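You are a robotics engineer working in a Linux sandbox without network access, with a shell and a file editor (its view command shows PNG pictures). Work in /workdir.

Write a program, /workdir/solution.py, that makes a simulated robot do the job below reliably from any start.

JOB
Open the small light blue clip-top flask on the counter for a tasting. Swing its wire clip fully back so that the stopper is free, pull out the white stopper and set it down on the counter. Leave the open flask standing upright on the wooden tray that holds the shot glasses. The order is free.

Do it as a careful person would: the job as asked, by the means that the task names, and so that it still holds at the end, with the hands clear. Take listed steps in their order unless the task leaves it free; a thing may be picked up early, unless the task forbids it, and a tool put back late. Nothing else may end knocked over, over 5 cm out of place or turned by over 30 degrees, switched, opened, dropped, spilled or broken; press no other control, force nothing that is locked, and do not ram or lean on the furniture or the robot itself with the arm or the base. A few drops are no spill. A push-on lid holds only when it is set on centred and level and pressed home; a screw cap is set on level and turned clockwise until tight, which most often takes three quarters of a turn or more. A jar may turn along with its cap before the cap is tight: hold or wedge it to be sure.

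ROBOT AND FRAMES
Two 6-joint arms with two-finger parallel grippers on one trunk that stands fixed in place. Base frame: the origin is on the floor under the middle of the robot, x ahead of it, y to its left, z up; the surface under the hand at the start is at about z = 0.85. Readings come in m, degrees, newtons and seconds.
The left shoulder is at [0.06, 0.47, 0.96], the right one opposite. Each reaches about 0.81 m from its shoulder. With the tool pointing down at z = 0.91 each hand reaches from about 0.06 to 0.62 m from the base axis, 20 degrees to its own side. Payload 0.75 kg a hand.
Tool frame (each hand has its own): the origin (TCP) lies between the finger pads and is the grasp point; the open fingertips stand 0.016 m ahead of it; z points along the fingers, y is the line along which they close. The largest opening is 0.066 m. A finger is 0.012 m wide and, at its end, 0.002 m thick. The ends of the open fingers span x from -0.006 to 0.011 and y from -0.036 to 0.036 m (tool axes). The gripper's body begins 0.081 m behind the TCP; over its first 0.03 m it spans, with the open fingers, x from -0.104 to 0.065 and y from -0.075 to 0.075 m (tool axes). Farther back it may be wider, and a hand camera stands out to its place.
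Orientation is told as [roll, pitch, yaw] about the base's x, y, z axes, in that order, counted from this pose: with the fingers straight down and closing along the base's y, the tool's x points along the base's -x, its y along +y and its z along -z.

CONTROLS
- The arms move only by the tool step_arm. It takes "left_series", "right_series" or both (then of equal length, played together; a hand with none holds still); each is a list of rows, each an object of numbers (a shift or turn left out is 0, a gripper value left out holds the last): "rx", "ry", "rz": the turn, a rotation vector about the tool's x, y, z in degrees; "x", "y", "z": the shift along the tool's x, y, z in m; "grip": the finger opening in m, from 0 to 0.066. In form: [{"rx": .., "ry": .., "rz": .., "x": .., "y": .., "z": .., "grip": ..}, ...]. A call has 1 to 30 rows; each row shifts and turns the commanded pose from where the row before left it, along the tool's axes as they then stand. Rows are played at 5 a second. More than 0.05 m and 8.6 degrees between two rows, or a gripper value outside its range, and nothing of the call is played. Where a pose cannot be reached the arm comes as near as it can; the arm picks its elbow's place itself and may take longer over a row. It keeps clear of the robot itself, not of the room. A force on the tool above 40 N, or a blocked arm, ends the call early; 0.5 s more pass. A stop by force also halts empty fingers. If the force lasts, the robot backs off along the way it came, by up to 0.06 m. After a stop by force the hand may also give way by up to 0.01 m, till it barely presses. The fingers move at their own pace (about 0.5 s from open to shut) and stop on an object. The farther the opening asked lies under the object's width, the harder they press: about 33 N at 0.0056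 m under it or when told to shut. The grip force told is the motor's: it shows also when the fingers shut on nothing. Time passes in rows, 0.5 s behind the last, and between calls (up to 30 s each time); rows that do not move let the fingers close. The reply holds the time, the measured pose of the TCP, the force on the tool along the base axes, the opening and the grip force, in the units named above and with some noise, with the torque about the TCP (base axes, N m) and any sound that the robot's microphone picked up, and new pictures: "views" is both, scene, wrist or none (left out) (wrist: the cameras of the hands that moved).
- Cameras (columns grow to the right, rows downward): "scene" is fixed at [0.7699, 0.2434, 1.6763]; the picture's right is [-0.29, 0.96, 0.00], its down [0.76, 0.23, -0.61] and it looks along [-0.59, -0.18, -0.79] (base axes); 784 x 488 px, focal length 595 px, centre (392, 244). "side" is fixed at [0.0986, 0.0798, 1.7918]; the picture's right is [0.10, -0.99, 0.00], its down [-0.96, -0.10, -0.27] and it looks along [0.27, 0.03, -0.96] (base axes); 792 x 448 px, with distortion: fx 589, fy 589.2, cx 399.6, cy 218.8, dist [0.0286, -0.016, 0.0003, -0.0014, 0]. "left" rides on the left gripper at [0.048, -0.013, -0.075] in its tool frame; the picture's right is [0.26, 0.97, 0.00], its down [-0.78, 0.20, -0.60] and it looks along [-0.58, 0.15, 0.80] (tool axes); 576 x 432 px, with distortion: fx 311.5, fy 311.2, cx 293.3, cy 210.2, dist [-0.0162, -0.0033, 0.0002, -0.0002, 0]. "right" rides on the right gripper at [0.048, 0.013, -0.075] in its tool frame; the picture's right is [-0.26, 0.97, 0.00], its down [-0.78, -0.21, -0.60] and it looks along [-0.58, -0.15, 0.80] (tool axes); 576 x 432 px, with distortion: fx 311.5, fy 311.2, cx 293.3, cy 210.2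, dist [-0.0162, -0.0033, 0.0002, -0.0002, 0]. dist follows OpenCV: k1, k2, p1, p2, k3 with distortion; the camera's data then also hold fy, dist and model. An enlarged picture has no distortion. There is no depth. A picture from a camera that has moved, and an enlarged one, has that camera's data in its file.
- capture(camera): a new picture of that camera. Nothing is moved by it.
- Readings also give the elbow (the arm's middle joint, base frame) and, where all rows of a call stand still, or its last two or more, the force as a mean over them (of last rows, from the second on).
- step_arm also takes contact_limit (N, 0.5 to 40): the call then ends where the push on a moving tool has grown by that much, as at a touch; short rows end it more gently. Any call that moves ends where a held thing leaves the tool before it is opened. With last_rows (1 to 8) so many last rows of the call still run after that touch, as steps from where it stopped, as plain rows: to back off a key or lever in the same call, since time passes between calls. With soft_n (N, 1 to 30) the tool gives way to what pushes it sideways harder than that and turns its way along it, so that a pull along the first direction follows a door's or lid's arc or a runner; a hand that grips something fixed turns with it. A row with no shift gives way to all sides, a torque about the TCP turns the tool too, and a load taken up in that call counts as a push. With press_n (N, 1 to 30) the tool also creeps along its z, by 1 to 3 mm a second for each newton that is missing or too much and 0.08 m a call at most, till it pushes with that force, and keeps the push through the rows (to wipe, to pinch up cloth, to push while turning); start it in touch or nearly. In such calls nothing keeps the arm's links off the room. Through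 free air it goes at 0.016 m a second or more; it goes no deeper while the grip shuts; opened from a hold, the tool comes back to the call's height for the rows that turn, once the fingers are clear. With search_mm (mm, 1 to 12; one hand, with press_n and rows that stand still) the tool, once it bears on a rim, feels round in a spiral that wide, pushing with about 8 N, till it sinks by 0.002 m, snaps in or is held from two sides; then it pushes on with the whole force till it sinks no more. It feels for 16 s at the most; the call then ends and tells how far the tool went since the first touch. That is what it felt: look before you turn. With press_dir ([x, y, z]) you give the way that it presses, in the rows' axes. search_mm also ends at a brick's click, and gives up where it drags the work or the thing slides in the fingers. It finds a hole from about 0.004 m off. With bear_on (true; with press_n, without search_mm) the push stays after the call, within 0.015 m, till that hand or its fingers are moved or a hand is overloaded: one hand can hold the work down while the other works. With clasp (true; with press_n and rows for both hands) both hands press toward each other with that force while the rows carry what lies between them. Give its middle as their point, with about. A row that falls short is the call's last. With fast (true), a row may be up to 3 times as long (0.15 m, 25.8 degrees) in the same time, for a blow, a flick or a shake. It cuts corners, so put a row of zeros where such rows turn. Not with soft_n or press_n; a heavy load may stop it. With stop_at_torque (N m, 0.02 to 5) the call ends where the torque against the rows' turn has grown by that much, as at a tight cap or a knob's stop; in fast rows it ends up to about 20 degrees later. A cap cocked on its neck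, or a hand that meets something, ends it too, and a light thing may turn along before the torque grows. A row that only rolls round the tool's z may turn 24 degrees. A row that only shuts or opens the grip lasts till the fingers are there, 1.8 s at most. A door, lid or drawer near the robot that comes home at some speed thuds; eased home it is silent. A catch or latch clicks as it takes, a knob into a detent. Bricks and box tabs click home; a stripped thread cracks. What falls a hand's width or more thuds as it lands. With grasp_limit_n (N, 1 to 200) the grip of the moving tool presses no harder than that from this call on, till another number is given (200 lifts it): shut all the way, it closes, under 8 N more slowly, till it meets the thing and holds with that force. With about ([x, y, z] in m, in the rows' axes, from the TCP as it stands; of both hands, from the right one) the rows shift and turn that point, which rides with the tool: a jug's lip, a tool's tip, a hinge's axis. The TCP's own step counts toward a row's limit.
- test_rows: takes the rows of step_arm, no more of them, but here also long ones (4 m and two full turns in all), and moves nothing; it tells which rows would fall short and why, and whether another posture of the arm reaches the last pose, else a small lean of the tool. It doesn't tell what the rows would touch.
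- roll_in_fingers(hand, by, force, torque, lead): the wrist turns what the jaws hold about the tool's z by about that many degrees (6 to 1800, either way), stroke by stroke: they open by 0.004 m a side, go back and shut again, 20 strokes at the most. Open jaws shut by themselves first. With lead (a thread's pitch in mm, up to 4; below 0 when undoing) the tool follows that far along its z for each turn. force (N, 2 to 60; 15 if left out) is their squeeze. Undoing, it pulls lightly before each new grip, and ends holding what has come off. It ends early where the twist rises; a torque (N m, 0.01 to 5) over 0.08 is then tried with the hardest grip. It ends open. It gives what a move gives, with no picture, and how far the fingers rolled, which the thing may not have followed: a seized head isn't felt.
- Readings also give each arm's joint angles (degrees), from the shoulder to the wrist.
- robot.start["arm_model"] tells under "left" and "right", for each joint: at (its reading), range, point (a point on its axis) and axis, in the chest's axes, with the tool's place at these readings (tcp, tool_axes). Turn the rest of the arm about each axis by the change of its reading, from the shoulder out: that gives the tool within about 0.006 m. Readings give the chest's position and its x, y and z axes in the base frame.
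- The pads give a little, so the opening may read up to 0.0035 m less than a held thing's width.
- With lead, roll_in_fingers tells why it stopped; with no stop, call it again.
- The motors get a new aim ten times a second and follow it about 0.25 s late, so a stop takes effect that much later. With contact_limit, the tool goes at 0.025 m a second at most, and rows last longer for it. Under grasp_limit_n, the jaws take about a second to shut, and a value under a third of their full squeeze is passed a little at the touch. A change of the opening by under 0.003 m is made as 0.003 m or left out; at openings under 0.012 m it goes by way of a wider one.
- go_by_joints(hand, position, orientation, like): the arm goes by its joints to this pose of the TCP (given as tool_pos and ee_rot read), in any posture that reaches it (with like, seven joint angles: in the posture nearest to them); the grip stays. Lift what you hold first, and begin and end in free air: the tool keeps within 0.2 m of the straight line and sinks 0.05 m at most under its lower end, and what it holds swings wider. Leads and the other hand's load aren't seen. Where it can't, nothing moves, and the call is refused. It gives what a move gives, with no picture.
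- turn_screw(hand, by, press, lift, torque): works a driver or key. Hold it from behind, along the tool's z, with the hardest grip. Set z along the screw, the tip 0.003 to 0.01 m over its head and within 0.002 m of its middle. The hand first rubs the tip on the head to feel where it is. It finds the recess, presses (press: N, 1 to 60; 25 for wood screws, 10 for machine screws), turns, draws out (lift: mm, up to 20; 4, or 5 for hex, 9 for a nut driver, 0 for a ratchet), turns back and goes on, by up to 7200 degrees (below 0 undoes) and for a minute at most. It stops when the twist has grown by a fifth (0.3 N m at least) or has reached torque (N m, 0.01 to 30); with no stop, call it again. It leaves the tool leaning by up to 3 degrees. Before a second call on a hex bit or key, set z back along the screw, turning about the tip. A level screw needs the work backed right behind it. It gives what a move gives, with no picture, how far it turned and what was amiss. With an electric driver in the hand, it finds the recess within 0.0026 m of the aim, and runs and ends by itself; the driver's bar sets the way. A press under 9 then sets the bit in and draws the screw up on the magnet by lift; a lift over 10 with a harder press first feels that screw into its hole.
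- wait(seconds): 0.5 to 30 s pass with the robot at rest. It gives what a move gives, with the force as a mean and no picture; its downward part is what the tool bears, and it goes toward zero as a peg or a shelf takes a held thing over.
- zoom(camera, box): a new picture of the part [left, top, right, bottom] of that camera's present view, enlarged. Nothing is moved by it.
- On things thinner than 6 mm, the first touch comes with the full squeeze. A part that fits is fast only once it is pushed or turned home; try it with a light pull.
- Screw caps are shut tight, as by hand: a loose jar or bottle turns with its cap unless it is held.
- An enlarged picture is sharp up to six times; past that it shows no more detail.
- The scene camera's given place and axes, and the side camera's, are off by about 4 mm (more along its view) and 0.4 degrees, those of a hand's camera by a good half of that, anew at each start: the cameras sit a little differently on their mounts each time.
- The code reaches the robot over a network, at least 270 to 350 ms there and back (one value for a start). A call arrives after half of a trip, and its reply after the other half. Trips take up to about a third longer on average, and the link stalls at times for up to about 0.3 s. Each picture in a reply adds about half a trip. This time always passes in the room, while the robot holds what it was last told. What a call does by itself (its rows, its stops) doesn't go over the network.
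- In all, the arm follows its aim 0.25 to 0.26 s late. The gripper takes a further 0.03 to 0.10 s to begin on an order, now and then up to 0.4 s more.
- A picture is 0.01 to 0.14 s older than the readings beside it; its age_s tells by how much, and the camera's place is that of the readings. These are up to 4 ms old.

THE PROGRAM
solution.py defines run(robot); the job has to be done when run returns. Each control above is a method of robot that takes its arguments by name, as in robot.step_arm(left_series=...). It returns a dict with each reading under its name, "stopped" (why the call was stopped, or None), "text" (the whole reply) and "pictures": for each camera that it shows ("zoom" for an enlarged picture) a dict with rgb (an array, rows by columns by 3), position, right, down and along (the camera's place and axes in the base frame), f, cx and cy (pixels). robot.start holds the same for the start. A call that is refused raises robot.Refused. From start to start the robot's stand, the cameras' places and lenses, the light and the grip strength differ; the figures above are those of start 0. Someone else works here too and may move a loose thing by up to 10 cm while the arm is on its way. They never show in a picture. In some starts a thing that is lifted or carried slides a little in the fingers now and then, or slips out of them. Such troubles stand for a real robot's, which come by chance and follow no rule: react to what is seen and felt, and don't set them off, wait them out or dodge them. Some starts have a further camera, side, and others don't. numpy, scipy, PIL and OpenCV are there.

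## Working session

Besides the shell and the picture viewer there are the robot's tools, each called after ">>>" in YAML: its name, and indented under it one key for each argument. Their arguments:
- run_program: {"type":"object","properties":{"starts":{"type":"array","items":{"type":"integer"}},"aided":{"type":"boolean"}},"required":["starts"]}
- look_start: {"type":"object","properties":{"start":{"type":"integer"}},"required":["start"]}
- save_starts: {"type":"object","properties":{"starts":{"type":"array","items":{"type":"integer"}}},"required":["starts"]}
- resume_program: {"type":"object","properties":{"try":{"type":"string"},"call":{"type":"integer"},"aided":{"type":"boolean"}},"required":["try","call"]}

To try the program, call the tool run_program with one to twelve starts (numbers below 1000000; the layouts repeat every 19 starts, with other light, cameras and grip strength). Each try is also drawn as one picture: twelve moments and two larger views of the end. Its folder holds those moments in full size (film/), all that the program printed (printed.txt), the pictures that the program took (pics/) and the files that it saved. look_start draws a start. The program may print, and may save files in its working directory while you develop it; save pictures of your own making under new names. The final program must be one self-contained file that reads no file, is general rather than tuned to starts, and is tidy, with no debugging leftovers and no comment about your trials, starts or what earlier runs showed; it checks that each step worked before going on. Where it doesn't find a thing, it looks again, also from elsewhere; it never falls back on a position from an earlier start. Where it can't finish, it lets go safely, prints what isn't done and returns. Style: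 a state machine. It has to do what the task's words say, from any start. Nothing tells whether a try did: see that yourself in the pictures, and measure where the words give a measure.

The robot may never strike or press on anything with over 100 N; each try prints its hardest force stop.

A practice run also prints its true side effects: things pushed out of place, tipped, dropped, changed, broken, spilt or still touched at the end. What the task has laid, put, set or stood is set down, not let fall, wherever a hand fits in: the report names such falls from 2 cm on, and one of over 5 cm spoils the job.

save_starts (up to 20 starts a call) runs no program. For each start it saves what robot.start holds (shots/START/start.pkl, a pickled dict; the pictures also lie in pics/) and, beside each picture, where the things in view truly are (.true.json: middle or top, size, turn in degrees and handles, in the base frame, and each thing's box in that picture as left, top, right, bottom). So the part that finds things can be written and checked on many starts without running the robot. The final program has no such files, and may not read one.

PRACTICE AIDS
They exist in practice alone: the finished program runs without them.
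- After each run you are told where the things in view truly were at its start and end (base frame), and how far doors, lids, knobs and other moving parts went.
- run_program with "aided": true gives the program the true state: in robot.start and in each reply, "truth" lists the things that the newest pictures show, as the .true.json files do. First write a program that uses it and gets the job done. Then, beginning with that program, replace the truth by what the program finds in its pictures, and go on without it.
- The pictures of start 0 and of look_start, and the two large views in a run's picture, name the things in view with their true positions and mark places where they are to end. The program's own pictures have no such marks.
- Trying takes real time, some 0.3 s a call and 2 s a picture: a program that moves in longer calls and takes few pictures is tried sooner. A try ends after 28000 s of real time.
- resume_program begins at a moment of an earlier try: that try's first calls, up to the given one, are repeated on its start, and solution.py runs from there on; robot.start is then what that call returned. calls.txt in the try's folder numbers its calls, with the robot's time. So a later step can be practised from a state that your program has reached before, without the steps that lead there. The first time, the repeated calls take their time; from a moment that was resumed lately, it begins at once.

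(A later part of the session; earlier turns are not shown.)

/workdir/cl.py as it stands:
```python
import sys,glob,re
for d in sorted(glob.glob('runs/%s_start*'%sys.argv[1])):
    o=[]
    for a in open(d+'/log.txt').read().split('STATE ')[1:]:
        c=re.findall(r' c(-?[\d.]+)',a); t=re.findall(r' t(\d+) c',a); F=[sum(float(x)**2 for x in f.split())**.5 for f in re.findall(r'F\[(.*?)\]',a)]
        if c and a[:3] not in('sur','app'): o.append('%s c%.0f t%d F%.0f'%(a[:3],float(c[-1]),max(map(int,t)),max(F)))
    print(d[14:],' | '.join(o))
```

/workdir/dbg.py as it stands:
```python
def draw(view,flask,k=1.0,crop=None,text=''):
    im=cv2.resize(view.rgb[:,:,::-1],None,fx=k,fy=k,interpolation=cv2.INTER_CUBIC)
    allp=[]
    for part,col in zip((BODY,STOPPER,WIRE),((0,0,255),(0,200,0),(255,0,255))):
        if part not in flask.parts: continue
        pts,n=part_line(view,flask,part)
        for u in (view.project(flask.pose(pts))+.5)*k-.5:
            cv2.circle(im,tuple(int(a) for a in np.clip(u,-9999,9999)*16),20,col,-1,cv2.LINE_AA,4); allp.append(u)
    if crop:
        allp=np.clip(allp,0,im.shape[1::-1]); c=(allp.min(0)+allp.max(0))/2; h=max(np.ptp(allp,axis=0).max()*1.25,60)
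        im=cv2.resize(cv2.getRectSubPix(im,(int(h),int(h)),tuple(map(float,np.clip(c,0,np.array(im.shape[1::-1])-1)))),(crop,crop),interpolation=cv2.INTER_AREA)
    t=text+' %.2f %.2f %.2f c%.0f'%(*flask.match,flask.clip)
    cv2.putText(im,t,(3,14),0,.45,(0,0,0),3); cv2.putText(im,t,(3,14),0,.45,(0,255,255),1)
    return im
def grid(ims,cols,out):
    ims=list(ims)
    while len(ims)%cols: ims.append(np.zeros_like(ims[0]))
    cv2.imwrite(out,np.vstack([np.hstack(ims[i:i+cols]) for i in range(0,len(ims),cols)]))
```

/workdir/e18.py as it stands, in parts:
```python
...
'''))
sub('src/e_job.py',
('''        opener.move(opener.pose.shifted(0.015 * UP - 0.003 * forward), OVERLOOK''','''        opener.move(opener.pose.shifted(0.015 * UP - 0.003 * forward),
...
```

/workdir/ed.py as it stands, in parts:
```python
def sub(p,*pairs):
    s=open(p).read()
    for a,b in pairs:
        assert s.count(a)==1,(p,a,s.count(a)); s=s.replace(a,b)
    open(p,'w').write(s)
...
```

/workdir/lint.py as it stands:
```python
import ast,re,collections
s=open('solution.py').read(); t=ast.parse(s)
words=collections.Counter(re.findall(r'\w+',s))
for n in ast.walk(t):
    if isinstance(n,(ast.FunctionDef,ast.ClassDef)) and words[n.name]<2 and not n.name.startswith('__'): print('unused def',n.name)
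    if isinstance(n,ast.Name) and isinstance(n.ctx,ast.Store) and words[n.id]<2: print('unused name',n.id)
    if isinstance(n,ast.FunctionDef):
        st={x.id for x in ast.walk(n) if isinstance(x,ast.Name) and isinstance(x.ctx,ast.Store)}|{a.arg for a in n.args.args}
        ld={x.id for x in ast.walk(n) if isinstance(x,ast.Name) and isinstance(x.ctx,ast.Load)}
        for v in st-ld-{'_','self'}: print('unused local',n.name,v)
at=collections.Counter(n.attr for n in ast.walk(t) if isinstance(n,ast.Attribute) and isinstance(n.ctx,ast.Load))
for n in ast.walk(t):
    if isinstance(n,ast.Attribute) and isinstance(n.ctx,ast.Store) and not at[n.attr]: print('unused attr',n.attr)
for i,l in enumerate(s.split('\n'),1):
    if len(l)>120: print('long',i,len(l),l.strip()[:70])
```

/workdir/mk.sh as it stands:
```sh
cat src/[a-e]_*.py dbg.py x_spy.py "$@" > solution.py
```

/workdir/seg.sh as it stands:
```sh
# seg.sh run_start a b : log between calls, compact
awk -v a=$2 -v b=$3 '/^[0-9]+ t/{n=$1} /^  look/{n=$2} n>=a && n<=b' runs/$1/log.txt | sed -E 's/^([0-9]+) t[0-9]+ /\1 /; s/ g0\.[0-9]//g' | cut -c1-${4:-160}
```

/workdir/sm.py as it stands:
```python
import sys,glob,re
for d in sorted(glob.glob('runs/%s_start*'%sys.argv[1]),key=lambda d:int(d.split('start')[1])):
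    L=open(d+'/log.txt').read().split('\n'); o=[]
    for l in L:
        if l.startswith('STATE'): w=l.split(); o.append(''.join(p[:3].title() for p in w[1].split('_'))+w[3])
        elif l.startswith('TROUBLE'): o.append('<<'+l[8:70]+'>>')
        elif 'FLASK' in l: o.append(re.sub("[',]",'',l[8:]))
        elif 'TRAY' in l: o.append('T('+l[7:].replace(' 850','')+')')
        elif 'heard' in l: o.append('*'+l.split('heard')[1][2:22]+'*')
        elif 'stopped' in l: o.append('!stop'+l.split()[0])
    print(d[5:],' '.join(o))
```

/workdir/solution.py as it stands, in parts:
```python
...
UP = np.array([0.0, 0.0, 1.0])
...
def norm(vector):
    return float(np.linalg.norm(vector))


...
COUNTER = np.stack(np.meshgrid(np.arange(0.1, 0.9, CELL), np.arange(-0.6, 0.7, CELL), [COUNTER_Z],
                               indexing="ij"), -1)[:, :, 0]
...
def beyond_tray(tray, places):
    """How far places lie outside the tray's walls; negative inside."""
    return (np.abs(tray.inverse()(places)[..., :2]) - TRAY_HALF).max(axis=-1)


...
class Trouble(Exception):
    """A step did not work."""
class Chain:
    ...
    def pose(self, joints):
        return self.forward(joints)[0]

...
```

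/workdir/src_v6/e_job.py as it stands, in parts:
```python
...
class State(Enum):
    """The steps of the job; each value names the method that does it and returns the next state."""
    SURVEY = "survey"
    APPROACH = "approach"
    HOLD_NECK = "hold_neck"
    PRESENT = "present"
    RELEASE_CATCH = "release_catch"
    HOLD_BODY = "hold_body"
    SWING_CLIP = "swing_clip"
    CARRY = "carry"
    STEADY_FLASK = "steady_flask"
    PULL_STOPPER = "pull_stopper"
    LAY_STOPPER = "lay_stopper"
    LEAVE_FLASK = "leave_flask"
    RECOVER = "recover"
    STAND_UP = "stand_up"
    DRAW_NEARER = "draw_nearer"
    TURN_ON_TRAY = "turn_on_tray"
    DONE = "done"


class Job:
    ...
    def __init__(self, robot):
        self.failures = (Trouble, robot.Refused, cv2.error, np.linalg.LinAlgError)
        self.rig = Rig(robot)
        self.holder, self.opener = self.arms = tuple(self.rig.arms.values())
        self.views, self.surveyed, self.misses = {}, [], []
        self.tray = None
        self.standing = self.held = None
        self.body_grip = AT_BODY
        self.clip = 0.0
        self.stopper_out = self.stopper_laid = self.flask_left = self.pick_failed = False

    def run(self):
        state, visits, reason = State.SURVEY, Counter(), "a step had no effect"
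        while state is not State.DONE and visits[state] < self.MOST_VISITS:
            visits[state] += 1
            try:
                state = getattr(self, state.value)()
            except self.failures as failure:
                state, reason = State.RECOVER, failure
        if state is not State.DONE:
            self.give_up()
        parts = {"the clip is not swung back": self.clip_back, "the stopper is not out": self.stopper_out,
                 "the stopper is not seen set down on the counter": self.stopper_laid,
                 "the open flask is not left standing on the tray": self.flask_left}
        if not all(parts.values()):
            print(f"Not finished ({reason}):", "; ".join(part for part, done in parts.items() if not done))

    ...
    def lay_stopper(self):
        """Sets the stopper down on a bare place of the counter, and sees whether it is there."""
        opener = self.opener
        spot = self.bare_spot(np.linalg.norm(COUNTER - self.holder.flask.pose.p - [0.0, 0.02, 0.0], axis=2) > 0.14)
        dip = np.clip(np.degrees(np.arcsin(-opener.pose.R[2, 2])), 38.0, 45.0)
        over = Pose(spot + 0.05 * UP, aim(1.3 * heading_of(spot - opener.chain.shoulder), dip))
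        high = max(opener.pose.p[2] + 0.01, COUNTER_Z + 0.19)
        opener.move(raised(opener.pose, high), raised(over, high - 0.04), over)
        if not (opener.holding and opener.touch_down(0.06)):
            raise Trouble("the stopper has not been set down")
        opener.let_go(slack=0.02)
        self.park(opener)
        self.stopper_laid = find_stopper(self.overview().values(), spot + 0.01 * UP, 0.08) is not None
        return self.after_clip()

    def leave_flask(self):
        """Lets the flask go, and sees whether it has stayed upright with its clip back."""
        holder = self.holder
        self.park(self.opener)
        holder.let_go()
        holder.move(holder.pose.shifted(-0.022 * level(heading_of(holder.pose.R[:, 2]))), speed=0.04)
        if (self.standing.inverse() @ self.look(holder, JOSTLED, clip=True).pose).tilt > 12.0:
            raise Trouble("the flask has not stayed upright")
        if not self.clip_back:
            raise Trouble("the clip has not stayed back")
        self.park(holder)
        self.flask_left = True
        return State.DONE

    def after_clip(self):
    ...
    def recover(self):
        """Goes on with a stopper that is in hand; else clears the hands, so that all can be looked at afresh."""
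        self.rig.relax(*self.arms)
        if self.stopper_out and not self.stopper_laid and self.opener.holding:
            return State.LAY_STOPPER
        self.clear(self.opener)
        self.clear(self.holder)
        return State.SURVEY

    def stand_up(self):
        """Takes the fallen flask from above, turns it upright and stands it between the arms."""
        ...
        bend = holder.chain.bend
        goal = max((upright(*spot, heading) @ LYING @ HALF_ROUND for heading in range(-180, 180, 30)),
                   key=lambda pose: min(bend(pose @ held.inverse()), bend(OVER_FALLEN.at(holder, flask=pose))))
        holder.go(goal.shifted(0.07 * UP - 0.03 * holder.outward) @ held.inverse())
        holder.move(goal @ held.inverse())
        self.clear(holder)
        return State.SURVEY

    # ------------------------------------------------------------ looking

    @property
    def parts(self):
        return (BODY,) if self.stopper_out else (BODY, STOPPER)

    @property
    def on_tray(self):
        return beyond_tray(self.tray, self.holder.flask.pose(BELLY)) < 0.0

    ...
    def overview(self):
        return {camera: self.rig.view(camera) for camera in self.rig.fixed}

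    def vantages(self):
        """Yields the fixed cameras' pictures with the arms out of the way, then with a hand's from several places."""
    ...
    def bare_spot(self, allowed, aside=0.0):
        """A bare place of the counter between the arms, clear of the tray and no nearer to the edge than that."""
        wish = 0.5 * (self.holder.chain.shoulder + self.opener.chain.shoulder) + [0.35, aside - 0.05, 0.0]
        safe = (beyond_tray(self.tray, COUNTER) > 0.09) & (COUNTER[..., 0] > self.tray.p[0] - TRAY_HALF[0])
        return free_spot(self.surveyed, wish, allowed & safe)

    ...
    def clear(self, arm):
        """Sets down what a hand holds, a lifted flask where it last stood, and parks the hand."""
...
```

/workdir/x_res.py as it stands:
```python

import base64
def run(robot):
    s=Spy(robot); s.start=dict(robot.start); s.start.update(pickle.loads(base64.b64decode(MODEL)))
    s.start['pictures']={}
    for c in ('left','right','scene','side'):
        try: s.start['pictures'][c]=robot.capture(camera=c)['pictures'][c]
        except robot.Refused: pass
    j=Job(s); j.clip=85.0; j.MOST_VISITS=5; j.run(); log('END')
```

View /workdir/runs/047_start64/film.png

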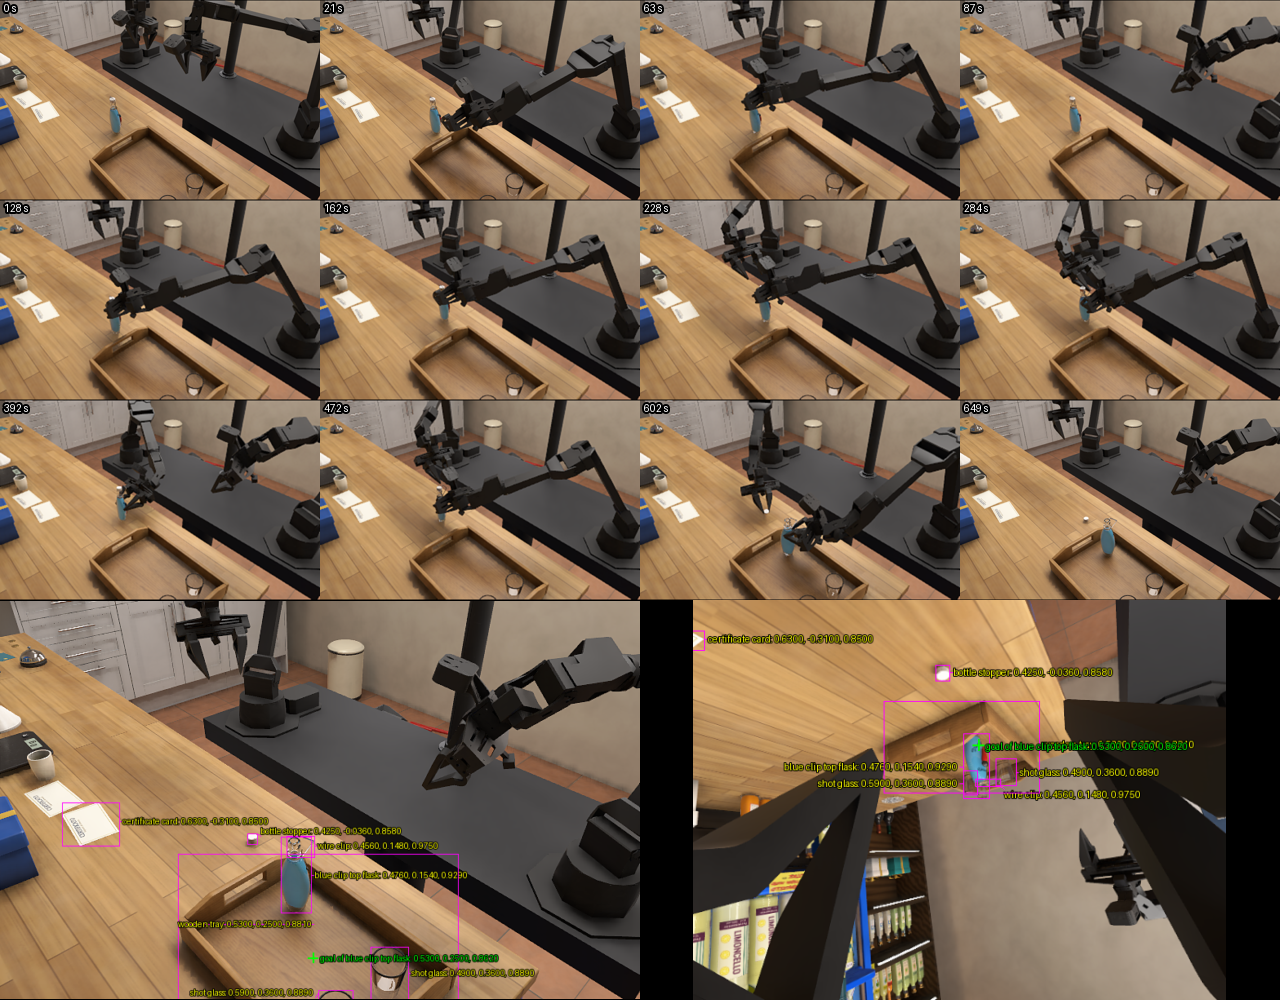

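View /workdir/runs/047_start72/film.png

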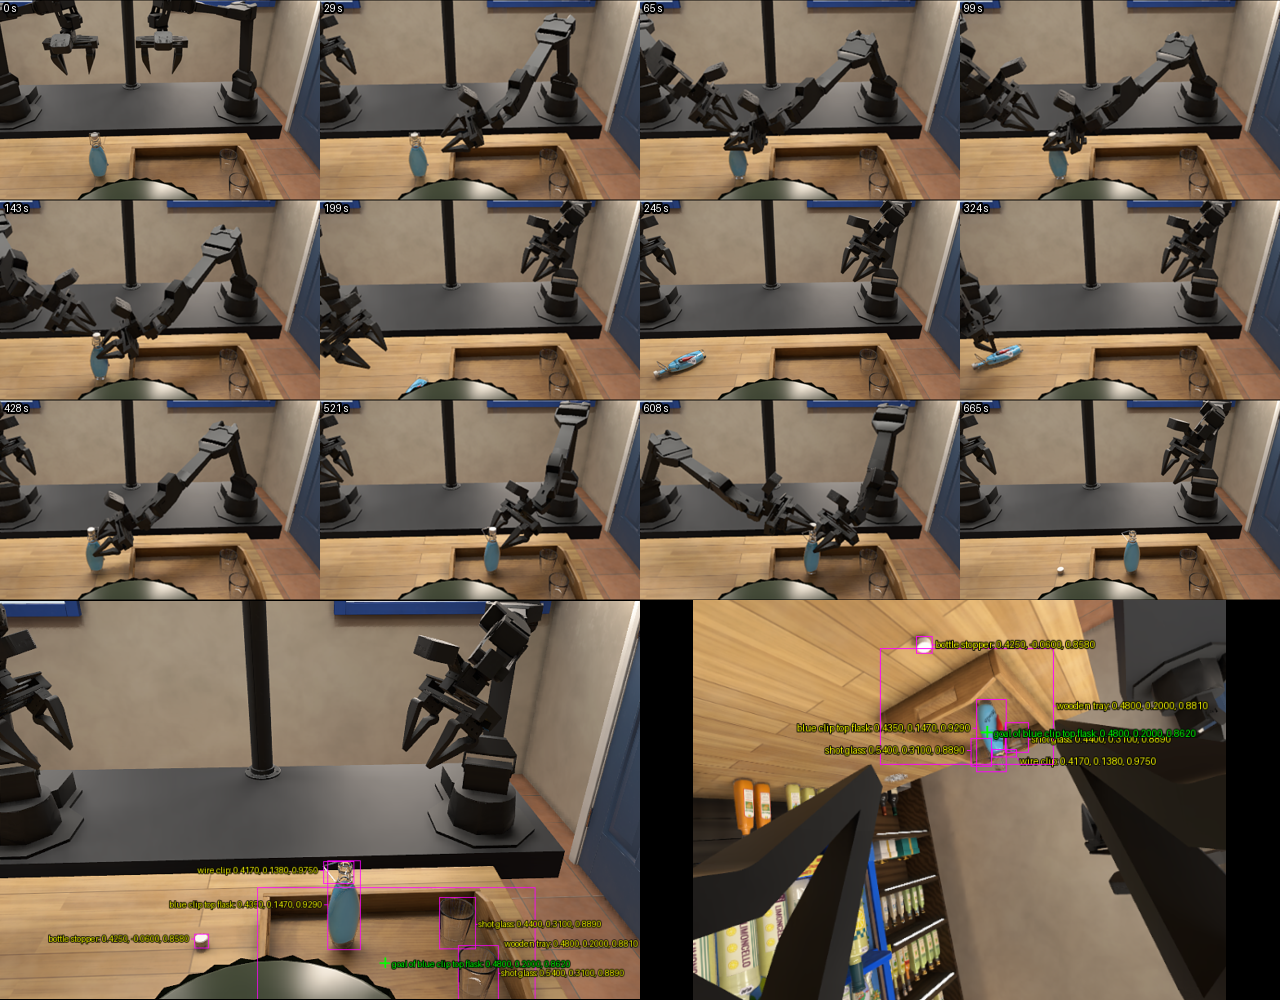

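```bash
cd /workdir && sh mk.sh && python3 -c "import solution"
```

```text
(no output)
```

>>> run_program:
  starts: [64,72,68,73,74,75]
  aided: true

```text
start 64: the program ran to its end; ended at 374 s after 251 calls; force stops 0; side effects: none; picture: runs/048_start64/film.png
truly, at the start (base frame, m): wire clip middle [0.49, -0.01, 0.988], turned to 0.0 degrees (shut 0.0, open 85.0); blue clip top flask middle [0.486, -0.01, 0.92], turned -90.0 degrees; wooden tray middle [0.53, 0.25, 0.881], turned -90.0 degrees; bottle stopper middle [0.49, -0.01, 0.991], turned -90.0 degrees; shot glass middle [0.49, 0.36, 0.889], turned -90.0 degrees; shot glass middle [0.59, 0.36, 0.889], turned -90.0 degrees
truly, at the end (base frame, m): wire clip middle [0.453, 0.142, 0.976], turned to 81.8 degrees (shut 0.0, open 85.0); blue clip top flask middle [0.47, 0.152, 0.929], turned -60.0 degrees; wooden tray middle [0.53, 0.25, 0.881], turned -90.0 degrees; shot glass middle [0.49, 0.36, 0.889], turned -90.0 degrees; bottle stopper middle [0.42, -0.039, 0.858], turned -66.0 degrees; shot glass middle [0.59, 0.36, 0.889], turned -90.0 degrees; certificate card middle [0.63, -0.31, 0.85], its own corners [[0.599, -0.243, 0.85], [0.585, -0.369, 0.85], [0.661, -0.377, 0.85], [0.674, -0.251, 0.85]], 100% lying open; top base unit drawer middle [0.529, -0.355, 0.735], slid to 0.0 (shut 0.0, open 0.475)
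truly, parts that move: wire clip turns from 0 (shut) to 85 (open) degrees: 0 at the start, 0 to 83.7 on the way, 81.8 at the end; top base unit drawer slides from 0 (shut) to 475 (open) mm: 0 at the start, 0 to 0 on the way, 0 at the end; second base unit drawer slides from 0 (shut) to 475 (open) mm: 0 at the start, 0 to 0 on the way, 0 at the end

start 72: the program ran to its end; ended at 469 s after 301 calls; force stops 0; side effects: none; picture: runs/048_start72/film.png
truly, at the start (base frame, m): wire clip middle [0.44, -0.06, 0.988], turned to 0.0 degrees (shut 0.0, open 85.0); blue clip top flask middle [0.436, -0.06, 0.92], turned -90.0 degrees; wooden tray middle [0.48, 0.2, 0.881], turned -90.0 degrees; bottle stopper middle [0.44, -0.06, 0.991], turned -90.0 degrees; shot glass middle [0.44, 0.31, 0.889], turned -90.0 degrees; shot glass middle [0.54, 0.31, 0.889], turned -90.0 degrees
truly, at the end (base frame, m): wire clip middle [0.426, 0.122, 0.975], turned to 85.0 degrees (shut 0.0, open 85.0); blue clip top flask middle [0.445, 0.131, 0.929], turned -65.0 degrees; wooden tray middle [0.48, 0.2, 0.881], turned -90.0 degrees; shot glass middle [0.44, 0.31, 0.889], turned -90.0 degrees; shot glass middle [0.54, 0.31, 0.889], turned -90.0 degrees; bottle stopper middle [0.409, -0.059, 0.858], turned -70.0 degrees; certificate card middle [0.58, -0.36, 0.85], its own corners [[0.549, -0.293, 0.85], [0.535, -0.419, 0.85], [0.611, -0.427, 0.85], [0.624, -0.301, 0.85]], 100% lying open
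truly, parts that move: wire clip turns from 0 (shut) to 85 (open) degrees: 0 at the start, 0 to 85 on the way, 85 at the end; top base unit drawer slides from 0 (shut) to 475 (open) mm: 0 at the start, 0 to 0 on the way, 0 at the end

start 68: the program ran to its end; ended at 309 s after 199 calls; force stops 0; side effects: none; picture: runs/048_start68/film.png
truly, at the start (base frame, m): wire clip middle [0.44, -0.06, 0.988], turned to 0.0 degrees (shut 0.0, open 85.0); blue clip top flask middle [0.436, -0.06, 0.92], turned -90.0 degrees; wooden tray middle [0.48, 0.2, 0.881], turned -90.0 degrees; bottle stopper middle [0.44, -0.06, 0.991], turned -90.0 degrees; shot glass middle [0.44, 0.31, 0.889], turned -90.0 degrees; shot glass middle [0.54, 0.31, 0.889], turned -90.0 degrees; certificate card middle [0.58, -0.36, 0.85], its own corners [[0.549, -0.293, 0.85], [0.535, -0.419, 0.85], [0.611, -0.427, 0.85], [0.624, -0.301, 0.85]], 100% lying open
truly, at the end (base frame, m): wire clip middle [0.43, 0.114, 0.975], turned to 85.0 degrees (shut 0.0, open 85.0); blue clip top flask middle [0.449, 0.122, 0.929], turned -67.0 degrees; wooden tray middle [0.48, 0.2, 0.881], turned -90.0 degrees; shot glass middle [0.44, 0.31, 0.889], turned -90.0 degrees; shot glass middle [0.54, 0.31, 0.889], turned -90.0 degrees; bottle stopper middle [0.388, -0.049, 0.858], turned -69.0 degrees; certificate card middle [0.58, -0.36, 0.85], its own corners [[0.549, -0.293, 0.85], [0.535, -0.419, 0.85], [0.611, -0.427, 0.85], [0.624, -0.301, 0.85]], 100% lying open
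truly, parts that move: wire clip turns from 0 (shut) to 85 (open) degrees: 0 at the start, 0 to 85 on the way, 85 at the end

start 73: the program ran to its end; ended at 516 s after 341 calls; force stops 0; side effects: none; picture: runs/048_start73/film.png
truly, at the start (base frame, m): wire clip middle [0.44, -0.06, 0.988], turned to 0.0 degrees (shut 0.0, open 85.0); blue clip top flask middle [0.436, -0.06, 0.92], turned -90.0 degrees; wooden tray middle [0.48, 0.2, 0.881], turned -90.0 degrees; bottle stopper middle [0.44, -0.06, 0.991], turned -90.0 degrees; shot glass middle [0.44, 0.31, 0.889], turned -90.0 degrees; shot glass middle [0.54, 0.31, 0.889], turned -90.0 degrees
truly, at the end (base frame, m): wire clip middle [0.429, 0.13, 0.975], turned to 84.9 degrees (shut 0.0, open 85.0); blue clip top flask middle [0.448, 0.136, 0.929], turned -73.0 degrees; wooden tray middle [0.48, 0.2, 0.881], turned -90.0 degrees; shot glass middle [0.44, 0.31, 0.889], turned -90.0 degrees; shot glass middle [0.54, 0.31, 0.889], turned -90.0 degrees; bottle stopper middle [0.409, -0.05, 0.858], turned -73.0 degrees; certificate card middle [0.58, -0.36, 0.85], its own corners [[0.549, -0.293, 0.85], [0.536, -0.419, 0.85], [0.611, -0.427, 0.85], [0.624, -0.301, 0.85]], 100% lying open
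truly, parts that move: wire clip turns from 0 (shut) to 85 (open) degrees: 0 at the start, 0 to 85 on the way, 84.9 at the end; top base unit drawer slides from 0 (shut) to 475 (open) mm: 0 at the start, 0 to 0 on the way, 0 at the end

start 74: the program ran to its end; ended at 322 s after 201 calls; force stops 0; side effects: none; picture: runs/048_start74/film.png
truly, at the start (base frame, m): wire clip middle [0.44, -0.06, 0.988], turned to 0.0 degrees (shut 0.0, open 85.0); blue clip top flask middle [0.436, -0.06, 0.92], turned -90.0 degrees; wooden tray middle [0.48, 0.2, 0.881], turned -90.0 degrees; bottle stopper middle [0.44, -0.06, 0.991], turned -90.0 degrees; shot glass middle [0.44, 0.31, 0.889], turned -90.0 degrees; shot glass middle [0.54, 0.31, 0.889], turned -90.0 degrees
truly, at the end (base frame, m): wire clip middle [0.421, 0.12, 0.975], turned to 84.6 degrees (shut 0.0, open 85.0); blue clip top flask middle [0.441, 0.126, 0.929], turned -73.0 degrees; wooden tray middle [0.48, 0.2, 0.881], turned -90.0 degrees; shot glass middle [0.44, 0.31, 0.889], turned -90.0 degrees; shot glass middle [0.54, 0.31, 0.889], turned -90.0 degrees; bottle stopper middle [0.399, -0.037, 0.858], turned -76.0 degrees; certificate card middle [0.58, -0.36, 0.85], its own corners [[0.549, -0.293, 0.85], [0.536, -0.419, 0.85], [0.611, -0.427, 0.85], [0.624, -0.301, 0.85]], 100% lying open; top base unit drawer middle [0.479, -0.405, 0.735], slid to 0.0 (shut 0.0, open 0.475)
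truly, parts that move: wire clip turns from 0 (shut) to 85 (open) degrees: 0 at the start, 0 to 85 on the way, 84.6 at the end; top base unit drawer slides from 0 (shut) to 475 (open) mm: 0 at the start, 0 to 0 on the way, 0 at the end; base unit door turns from 0 (shut) to 108 (open) degrees: 0 at the start, 0 to 0 on the way, 0 at the end

start 75: the program ran to its end; ended at 361 s after 232 calls; force stops 0; side effects: none; picture: runs/048_start75/film.png
truly, at the start (base frame, m): wire clip middle [0.44, -0.06, 0.988], turned to 0.0 degrees (shut 0.0, open 85.0); blue clip top flask middle [0.436, -0.06, 0.92], turned -90.0 degrees; wooden tray middle [0.48, 0.2, 0.881], turned -90.0 degrees; bottle stopper middle [0.44, -0.06, 0.991], turned -90.0 degrees; shot glass middle [0.44, 0.31, 0.889], turned -90.0 degrees; shot glass middle [0.54, 0.31, 0.889], turned -90.0 degrees
truly, at the end (base frame, m): wire clip middle [0.417, 0.131, 0.975], turned to 85.0 degrees (shut 0.0, open 85.0); blue clip top flask middle [0.435, 0.141, 0.929], turned -61.0 degrees; wooden tray middle [0.48, 0.2, 0.881], turned -90.0 degrees; shot glass middle [0.44, 0.31, 0.889], turned -90.0 degrees; shot glass middle [0.54, 0.31, 0.889], turned -90.0 degrees; bottle stopper middle [0.407, -0.044, 0.858], turned -70.0 degrees; certificate card middle [0.58, -0.36, 0.85], its own corners [[0.549, -0.293, 0.85], [0.535, -0.419, 0.85], [0.611, -0.427, 0.85], [0.624, -0.301, 0.85]], 100% lying open; top base unit drawer middle [0.479, -0.405, 0.735], slid to 0.0 (shut 0.0, open 0.475)
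truly, parts that move: wire clip turns from 0 (shut) to 85 (open) degrees: 0 at the start, 0 to 85 on the way, 85 at the end; top base unit drawer slides from 0 (shut) to 475 (open) mm: 0 at the start, 0 to 0 on the way, 0 at the end; base unit door turns from 0 (shut) to 108 (open) degrees: 0 at the start, 0 to 0 on the way, 0 at the end; second base unit drawer slides from 0 (shut) to 475 (open) mm: 0 at the start, 0 to 0 on the way, 0 at the end
```

```bash
cd /workdir && python3 sm.py 048 | sed -E 's/\([0-9]+ -?[0-9]+ 850 [^)]*\)//g'; python3 cl.py 048 | sed -E 's/ F[0-9]+//g'
```

```text
048_start64 Sur0 T(530 246 0)  App6  HolNec17 Pre30 RelCat74 HolBod107 SwiCli125 Car152 T(530 244 0) SteFla177 PulSto194 *pop* LaySto219 LeaFla241
048_start68 Sur0 T(486 200 0)  App6  HolNec17 Pre27 RelCat33 HolBod59 SwiCli76 Car101 T(484 200 0) SteFla127 PulSto144 *pop* LaySto167 LeaFla189
048_start72 Sur0 T(484 200 0)  App6  HolNec17 Pre27 RelCat33 <<release_catch the right camera does not find the flask where i>> Rec62 Sur76 T(484 200 0)  App82  HolNec93 Pre104 RelCat110 HolBod142 SwiCli159 SwiCli182 Car201 T(482 198 0) SteFla225 PulSto242 *pop* LaySto267 LeaFla291
048_start73 Sur0 T(478 194 0)  App6  HolNec17 Pre32 RelCat38 HolBod66 SwiCli85 Car108 *thud* <<carry stopped in row 6 (left hand): the held thing left the to>> Rec114 Sur120 T(478 194 0) (473 -87 856 83 t87 73 48 12) StaUp126 Sur186 T(478 194 0)  App192  HolBod203 Pre215 SwiCli221 Car246 T(478 194 0) SteFla270 PulSto291 *pop* LaySto310 LeaFla331
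048_start74 Sur0 T(488 202 0)  App6  HolNec17 Pre27 RelCat33 HolBod60 SwiCli80 Car101 T(488 202 0) SteFla126 PulSto147 *pop* LaySto170 LeaFla191
048_start75 Sur0 T(482 198 0)  App6  HolNec17 Pre27 RelCat33 HolBod66 SwiCli83 Car110 T(482 198 0) SteFla135 Pre152 SwiCli158 PulSto178 *pop* LaySto199 LeaFla222
64 hol c0 t1 | pre c0 t3 | rel c16 t6 | hol c14 t4 | swi c84 t1 | car c82 t1 | ste c82 t1 | pul c82 t1 | lay c82 t0 | lea c82 t3
68 hol c0 t0 | pre c0 t0 | rel c19 t4 | hol c19 t4 | swi c85 t1 | car c85 t2 | ste c85 t1 | pul c85 t1 | lay c85 t1 | lea c85 t3
72 hol c0 t1 | pre c0 t1 | rel c6 t2 | rec c6 t1 | hol c6 t1 | pre c6 t1 | rel c15 t3 | hol c15 t1 | swi c79 t1 | swi c85 t1 | car c85 t1 | ste c85 t2 | pul c85 t1 | lay c85 t1 | lea c85 t1
73 hol c0 t0 | pre c0 t0 | rel c12 t6 | hol c12 t3 | swi c85 t0 | car c28 t91 | rec c28 t91 | sta c28 t91 | hol c28 t1 | pre c28 t0 | swi c85 t0 | car c85 t1 | ste c85 t0 | pul c85 t0 | lay c85 t0 | lea c85 t0
74 hol c0 t1 | pre c0 t1 | rel c14 t4 | hol c14 t2 | swi c85 t1 | car c84 t1 | ste c84 t1 | pul c84 t0 | lay c85 t0 | lea c85 t0
75 hol c0 t0 | pre c0 t0 | rel c18 t6 | hol c14 t6 | swi c85 t2 | car c84 t3 | ste c75 t3 | pre c76 t2 | swi c85 t2 | pul c85 t2 | lay c85 t1 | lea c85 t1
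```

```bash
cd /workdir && for s in 64 72; do awk '{n=$4; sub("step_arm","s",n); sub("go_by_joints","G",n); sub("capture","c",n); sub("zoom","z",n); if(n=="G"||n=="wait") printf " %s%s(%d)",n,$1,$2; else printf "%s",n}' runs/047_start$s/calls.txt; echo; done; ls runs/047_start64/pics/*.png | grep -v zoom | sed 's/.*\///; s/.png//' | tr '\n' ' ' | cut -c1-900; echo; sh seg.sh 048_start72 44 63 170
```

```text
 G1(2) G2(4)cczzscczzczcsczsczsczsssszz G30(52)zzsczss G38(61)sssssssss G48(77) G49(79) G50(80)cczzscczzczcsczsczsczsssszz G78(127)zzsczsssczsssssssssssss wait102(160)czsczsczsssszzssczsczsczsczsssssssssssssssssczssssssczssss wait161(244)czsczssczssssssczsssssssssssssssssczs G199(298)zzs G203(303)ss G206(307)ss G209(312) G210(313) G211(314)cczz G216(327)czsczssssssczsczssssssssss G243(362) G244(365)szzsssssssssssssssssssss G269(403) G270(404) G271(405)cczzscczzczcsczsczssczsczsssszzssczssczssssssssssssssssczs G330(499)zzsczssccsczsssssssssszzssss wait359(539)czsczsczsssszzssczsczsczssczsssssssssssssssssssssssssssss G417(631)cc G420(634)sssssczs G429(649)
 G1(2) G2(5)cczzscczzczcsczsczsczsssszzssczsczsczsczsssssssssssssczsssssczssss wait69(113)czsczsssczssssssczsssssssssssssssssczs G108(168)zzs G112(173)ss G115(177)ss G118(185) G119(186) G120(187)cczz G125(198)czsczsssssssssssssssssssss G152(243) G153(244) G154(245)cczz G159(257)czsczssssssczsczsssssssssss G187(294)sss G191(302)s G193(304) G194(305) G195(306)cczz G200(319)czsczssssssczsczsssssssss G226(354) G227(357)szzsssssssssssssss G246(387) G247(388) G248(389)cczzscczzczcsczsczsssczsssszzssczssczssssssssssssssczs G303(479)zzsczssccsczsssssssszzssss wait330(520)czsczsczsssszzssczssczsssssssssssssczzzssczsczsczsczsssssssssssssssssssssssssss G410(646)cc G413(648)sssssczs G422(664)
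000_left 000_right 000_scene 000_side 003_scene 004_side 010_scene 011_side 014_left 017_left 019_left 023_left 026_left 040_left 061_scene 062_side 068_scene 069_side 072_left 075_left 077_left 081_left 084_left 098_left 104_left 122_left 126_left 129_left 141_right 144_right 147_right 151_right 172_left 181_right 189_left 192_left 196_left 205_right 226_right 243_scene 244_side 248_right 251_right 260_right 263_right 307_scene 308_side 312_scene 313_side 316_left 318_left 320_left 323_left 327_left 331_left 341_right 345_right 364_right 372_left 376_scene 377_side 379_left 399_left 402_left 405_left 415_right 419_right 422_right 426_right 459_scene 460_side 467_left 

44 R2 [409 -65 1009] j(86 40 54 -71) F[4 3 7] w58.1 | f[436 -61 920] y-90 t1 c0.0 s[438 -61 992] 1 
45 R2 [410 -64 1008] j(86 41 54 -72) F[7 5 9] w58.1 | f[436 -61 920] y-90 t1 c0.0 s[438 -61 992] 1 
46 R2 [410 -64 1007] j(86 41 54 -73) F[6 3 10] w58.1 | f[436 -60 920] y-90 t1 c0.0 s[439 -61 992] 1 
47 R2 [411 -63 1007] j(86 42 53 -73) F[9 5 12] w58.1 | f[436 -60 920] y-90 t1 c0.0 s[439 -61 992] 1 
48 L6 [440 -79 962] j(68 69 39 -85) F[-1 -2 1] w13.3 g32.0 R6 [407 -60 1007] j(86 42 53 -73) F[7 1 0] w58.5 g2.7 | f[437 -60 920] y-89 t0 c0.1 s[441 -59 992] 0 
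49 L3 [440 -79 962] j(68 69 39 -85) F[-4 -3 0] w13.3 g32.0 R3 [407 -60 1007] j(86 42 53 -73) F[7 1 -0] w58.5 g1.9 | f[437 -60 920] y-89 t0 c0.1 s[441 -59 992] 0 
50 L3 [441 -79 962] j(68 69 39 -85) F[-14 3 -1] w13.3 g31.5 R3 [407 -60 1007] j(86 42 53 -74) F[5 -1 -2] w59.3 g4.3 | f[437 -60 920] y-89 t0 c0.2 s[441 -59 992] 0 
51 L3 [441 -78 962] j(68 69 39 -84) F[-18 2 -1] w13.3 g31.5 R3 [406 -59 1007] j(86 42 53 -73) F[17 5 2] w59.3 g4.8 | f[437 -59 920] y-89 t0 c0.3 s[441 -59 992] 0 
52 L3 [441 -78 962] j(68 69 39 -84) F[-14 -4 0] w13.3 g31.9 R3 [406 -59 1007] j(86 42 53 -73) F[14 3 1] w59.7 g6.2 | f[437 -59 920] y-89 t0 c0.3 s[441 -59 992] 0 
53 L3 [448 -74 963] j(68 68 39 -84) F[-14 -3 0] w13.3 g31.8 R3 [402 -55 1007] j(86 42 53 -74) F[21 9 5] w59.7 g5.8 | f[443 -56 920] y-87 t2 c18.3 s[448 -54 992] 2 
54 L9 [448 -74 963] j(68 68 39 -85) F[-7 5 -4] w13.3 g31.1 R9 [403 -55 1007] j(86 42 53 -74) F[2 2 -3] w58.1 | f[444 -55 920] y-88 t1 c18.0 s[448 -54 992] 1 
55 R6 [434 -108 1034] j(84 40 61 -75) F[-2 -0 -10] w58.1 | f[444 -55 920] y-88 t1 c17.6 s[448 -54 992] 1 
  look 57 l d [-2.3 3.9 -1.3] r [-3.3 -1.1 0.1] m 81 13 21 clip 1 tool [-3.4 19.2 115.6] h96
58 L3 [442 -81 973] j(63 59 42 -75) F[20 -18 -0] w11.0 g33.2 | f[438 -57 920] y-86 t1 c5.9 s[441 -57 992] 1 
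59 L2 [442 -82 973] j(63 60 42 -75) F[0 1 8] w11.0 g32.9 | f[438 -57 920] y-86 t1 c5.9 s[441 -57 992] 1 
60 L2 [442 -82 973] j(63 60 42 -76) F[4 -2 9] w11.0 g33.0 | f[438 -57 920] y-86 t1 c5.9 s[441 -58 992] 1 
  look 62 r d [0.0 0.0 0.0] r [0.0 0.0 0.0] m 22 67 50 clip 1 tool [-0.1 55.8 190.8] h-91
TROUBLE release_catch the right camera does not find the flask where it was
STATE recover call 62
63 L6 [442 -82 973] j(63 60 42 -75) F[2 -2 -0] w11.0 g33.2 R6 [434 -108 1035] j(84 40 61 -75) F[6 3 2] w58.1 | f[438 -57 920] y-86 t1 c5.9 s[441 -58 992] 1 
```

```bash
cd /workdir && cat > e19.py <<'E'
from ed import *
sub('src/e_job.py',
('''    TURN_ON_TRAY = "turn_on_tray"
''','''    TURN_ON_TRAY = "turn_on_tray"
    SEEK_STOPPER = "seek_stopper"
'''),
('''        self.tray = None
''','''        self.tray = self.stopper_spot = None
'''),
('''        spot = self.bare_spot(np.linalg.norm(COUNTER - self.holder.flask.pose.p - [0.0, 0.02, 0.0], axis=2) > 0.14)
''','''        spot = self.bare_spot(np.linalg.norm(COUNTER - self.holder.flask.pose.p - [0.0, 0.02, 0.0], axis=2) > 0.14)
        self.stopper_spot = spot + 0.01 * UP
'''),
('find_stopper(self.overview().values(), spot + 0.01 * UP, 0.08)','find_stopper(self.overview().values(), self.stopper_spot, 0.08)'),
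('''        self.flask_left = True
        return State.DONE
''','''        self.flask_left = True
        return State.DONE if self.stopper_laid else State.SEEK_STOPPER
'''),
('''        self.clear(self.holder)
        return State.SURVEY

    def stand_up''','''        self.clear(self.holder)
        return State.DONE if self.flask_left else State.SURVEY

    def stand_up'''),
('''    # ------------------------------------------------------------ looking
''','''    def seek_stopper(self):
        """Looks again, more widely and from more places, for a stopper that was not seen at its spot."""
        for views in self.vantages():
            place = find_stopper(views.values(), self.stopper_spot, 0.2)
            if place is not None and beyond_tray(self.tray, place) > 0.01:
                self.stopper_laid = True
                return State.DONE
        raise Trouble("the stopper is lost")

    # ------------------------------------------------------------ looking
'''),
('"the stopper is not seen set down on the counter"','"the stopper is not seen on the counter"'),
)
E
python3 e19.py
cat > x_blind.py <<'E'
_fs=find_stopper; _n=[0]
def find_stopper(*a):
    r=_fs(*a); _n[0]+=1
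    return r if _n[0]>3 else None
E
sh mk.sh x_res.py tmp/model.py x_blind.py && sed -i 's/j.MOST_VISITS=5; //' solution.py && python3 -c "import solution"
```

```text
(no output)
```

>>> resume_program:
  try: "045_start53"
  call: 148
  aided: true

```text
start 53: the program ran to its end; ended at 724 s after 314 calls; force stops 0; side effects: none; picture: runs/049_start53/film.png
truly, at the start (base frame, m): wire clip middle [0.44, -0.06, 0.988], turned to 0.0 degrees (shut 0.0, open 85.0); blue clip top flask middle [0.436, -0.06, 0.92], turned -90.0 degrees; wooden tray middle [0.48, 0.2, 0.881], turned -90.0 degrees; bottle stopper middle [0.44, -0.06, 0.991], turned -90.0 degrees; shot glass middle [0.44, 0.31, 0.889], turned -90.0 degrees; shot glass middle [0.54, 0.31, 0.889], turned -90.0 degrees
truly, at the end (base frame, m): wire clip middle [0.417, 0.139, 0.975], turned to 85.0 degrees (shut 0.0, open 85.0); blue clip top flask middle [0.437, 0.138, 0.929], turned -93.0 degrees; wooden tray middle [0.481, 0.197, 0.881], turned -89.0 degrees; shot glass middle [0.44, 0.306, 0.889], turned -90.0 degrees; bottle stopper middle [0.427, -0.058, 0.858], turned -103.0 degrees; shot glass middle [0.54, 0.307, 0.889], turned -89.0 degrees; certificate card middle [0.58, -0.36, 0.85], its own corners [[0.549, -0.293, 0.85], [0.536, -0.419, 0.85], [0.611, -0.427, 0.85], [0.624, -0.301, 0.85]], 100% lying open; top base unit drawer middle [0.479, -0.405, 0.735], slid to 0.0 (shut 0.0, open 0.475)
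truly, parts that move: wire clip turns from 0 (shut) to 85 (open) degrees: 0 at the start, 0 to 85 on the way, 85 at the end; top base unit drawer slides from 0 (shut) to 475 (open) mm: 0 at the start, 0 to 0 on the way, 0 at the end; base unit door turns from 0 (shut) to 108 (open) degrees: 0 at the start, 0 to 0 on the way, 0 at the end; second base unit drawer slides from 0 (shut) to 475 (open) mm: 0 at the start, 0 to 0 on the way, 0 at the end
```

```bash
cd /workdir && python3 sm.py 049; python3 cl.py 049; grep STOPPER runs/049*/log.txt
```

```text
049_start53 Sur0 T(482 200 0) (484 107 847 41 t76 74 81 1) StaUp6 <<stand_up the left hand does not get to its place at the flask>> Rec37 Sur43 T(482 198 0) (487 103 847 41 t76 74 82 1) StaUp49 TurOnTra49 Sur94 T(482 200 0) (502 191 884 -138 t92 77 51 9) StaUp100 Sur147 T(482 200 0) (412 -52 850 150 t0 46 86 54) App153 (412 -52 850 150 t0 46 86 54) HolBod164 Car176 T(486 198 0) SteFla199 Pre216 SwiCli222 PulSto241 *pop* LaySto262 LeaFla287 SeeSto297
53 sta c81 t74 F28 | rec c81 t74 F32 | tur c81 t90 F30 | sta c82 t90 F21 | hol c80 t0 F25 | car c80 t2 F18 | ste c72 t2 F17 | pre c72 t1 F7 | swi c85 t1 F17 | pul c85 t0 F21 | lay c85 t0 F18 | lea c85 t0 F17 | see c85 t0 F22
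  STOPPER 426 -58 860
  STOPPER 426 -60 860
  STOPPER 432 -58 860
  STOPPER 432 -60 860
```

```bash
cd /workdir && ls runs | tail -3 && cat src/[a-e]_*.py > solution.py && python3 lint.py && python3 -c "import solution" && grep -nE 'truth|open\(|print\(|pickle|imwrite|start [0-9]' solution.py; cp solution.py tmp/clean_2.py; md5sum solution.py; wc -l solution.py; echo "highest start used:"; (ls runs | sed 's/.*start//'; ls shots) | sort -n | uniq | tail -3
```

```text
048_start74
048_start75
049_start53
970:            print(f"Not finished ({reason}):", "; ".join(part for part, done in parts.items() if not done))
977:                print(f"The {arm.side} hand could not be drawn back: {failure}")
dd392615b0621f98b14fc747c429d744  solution.py
1526 solution.py
highest start used:
73
74
75
```

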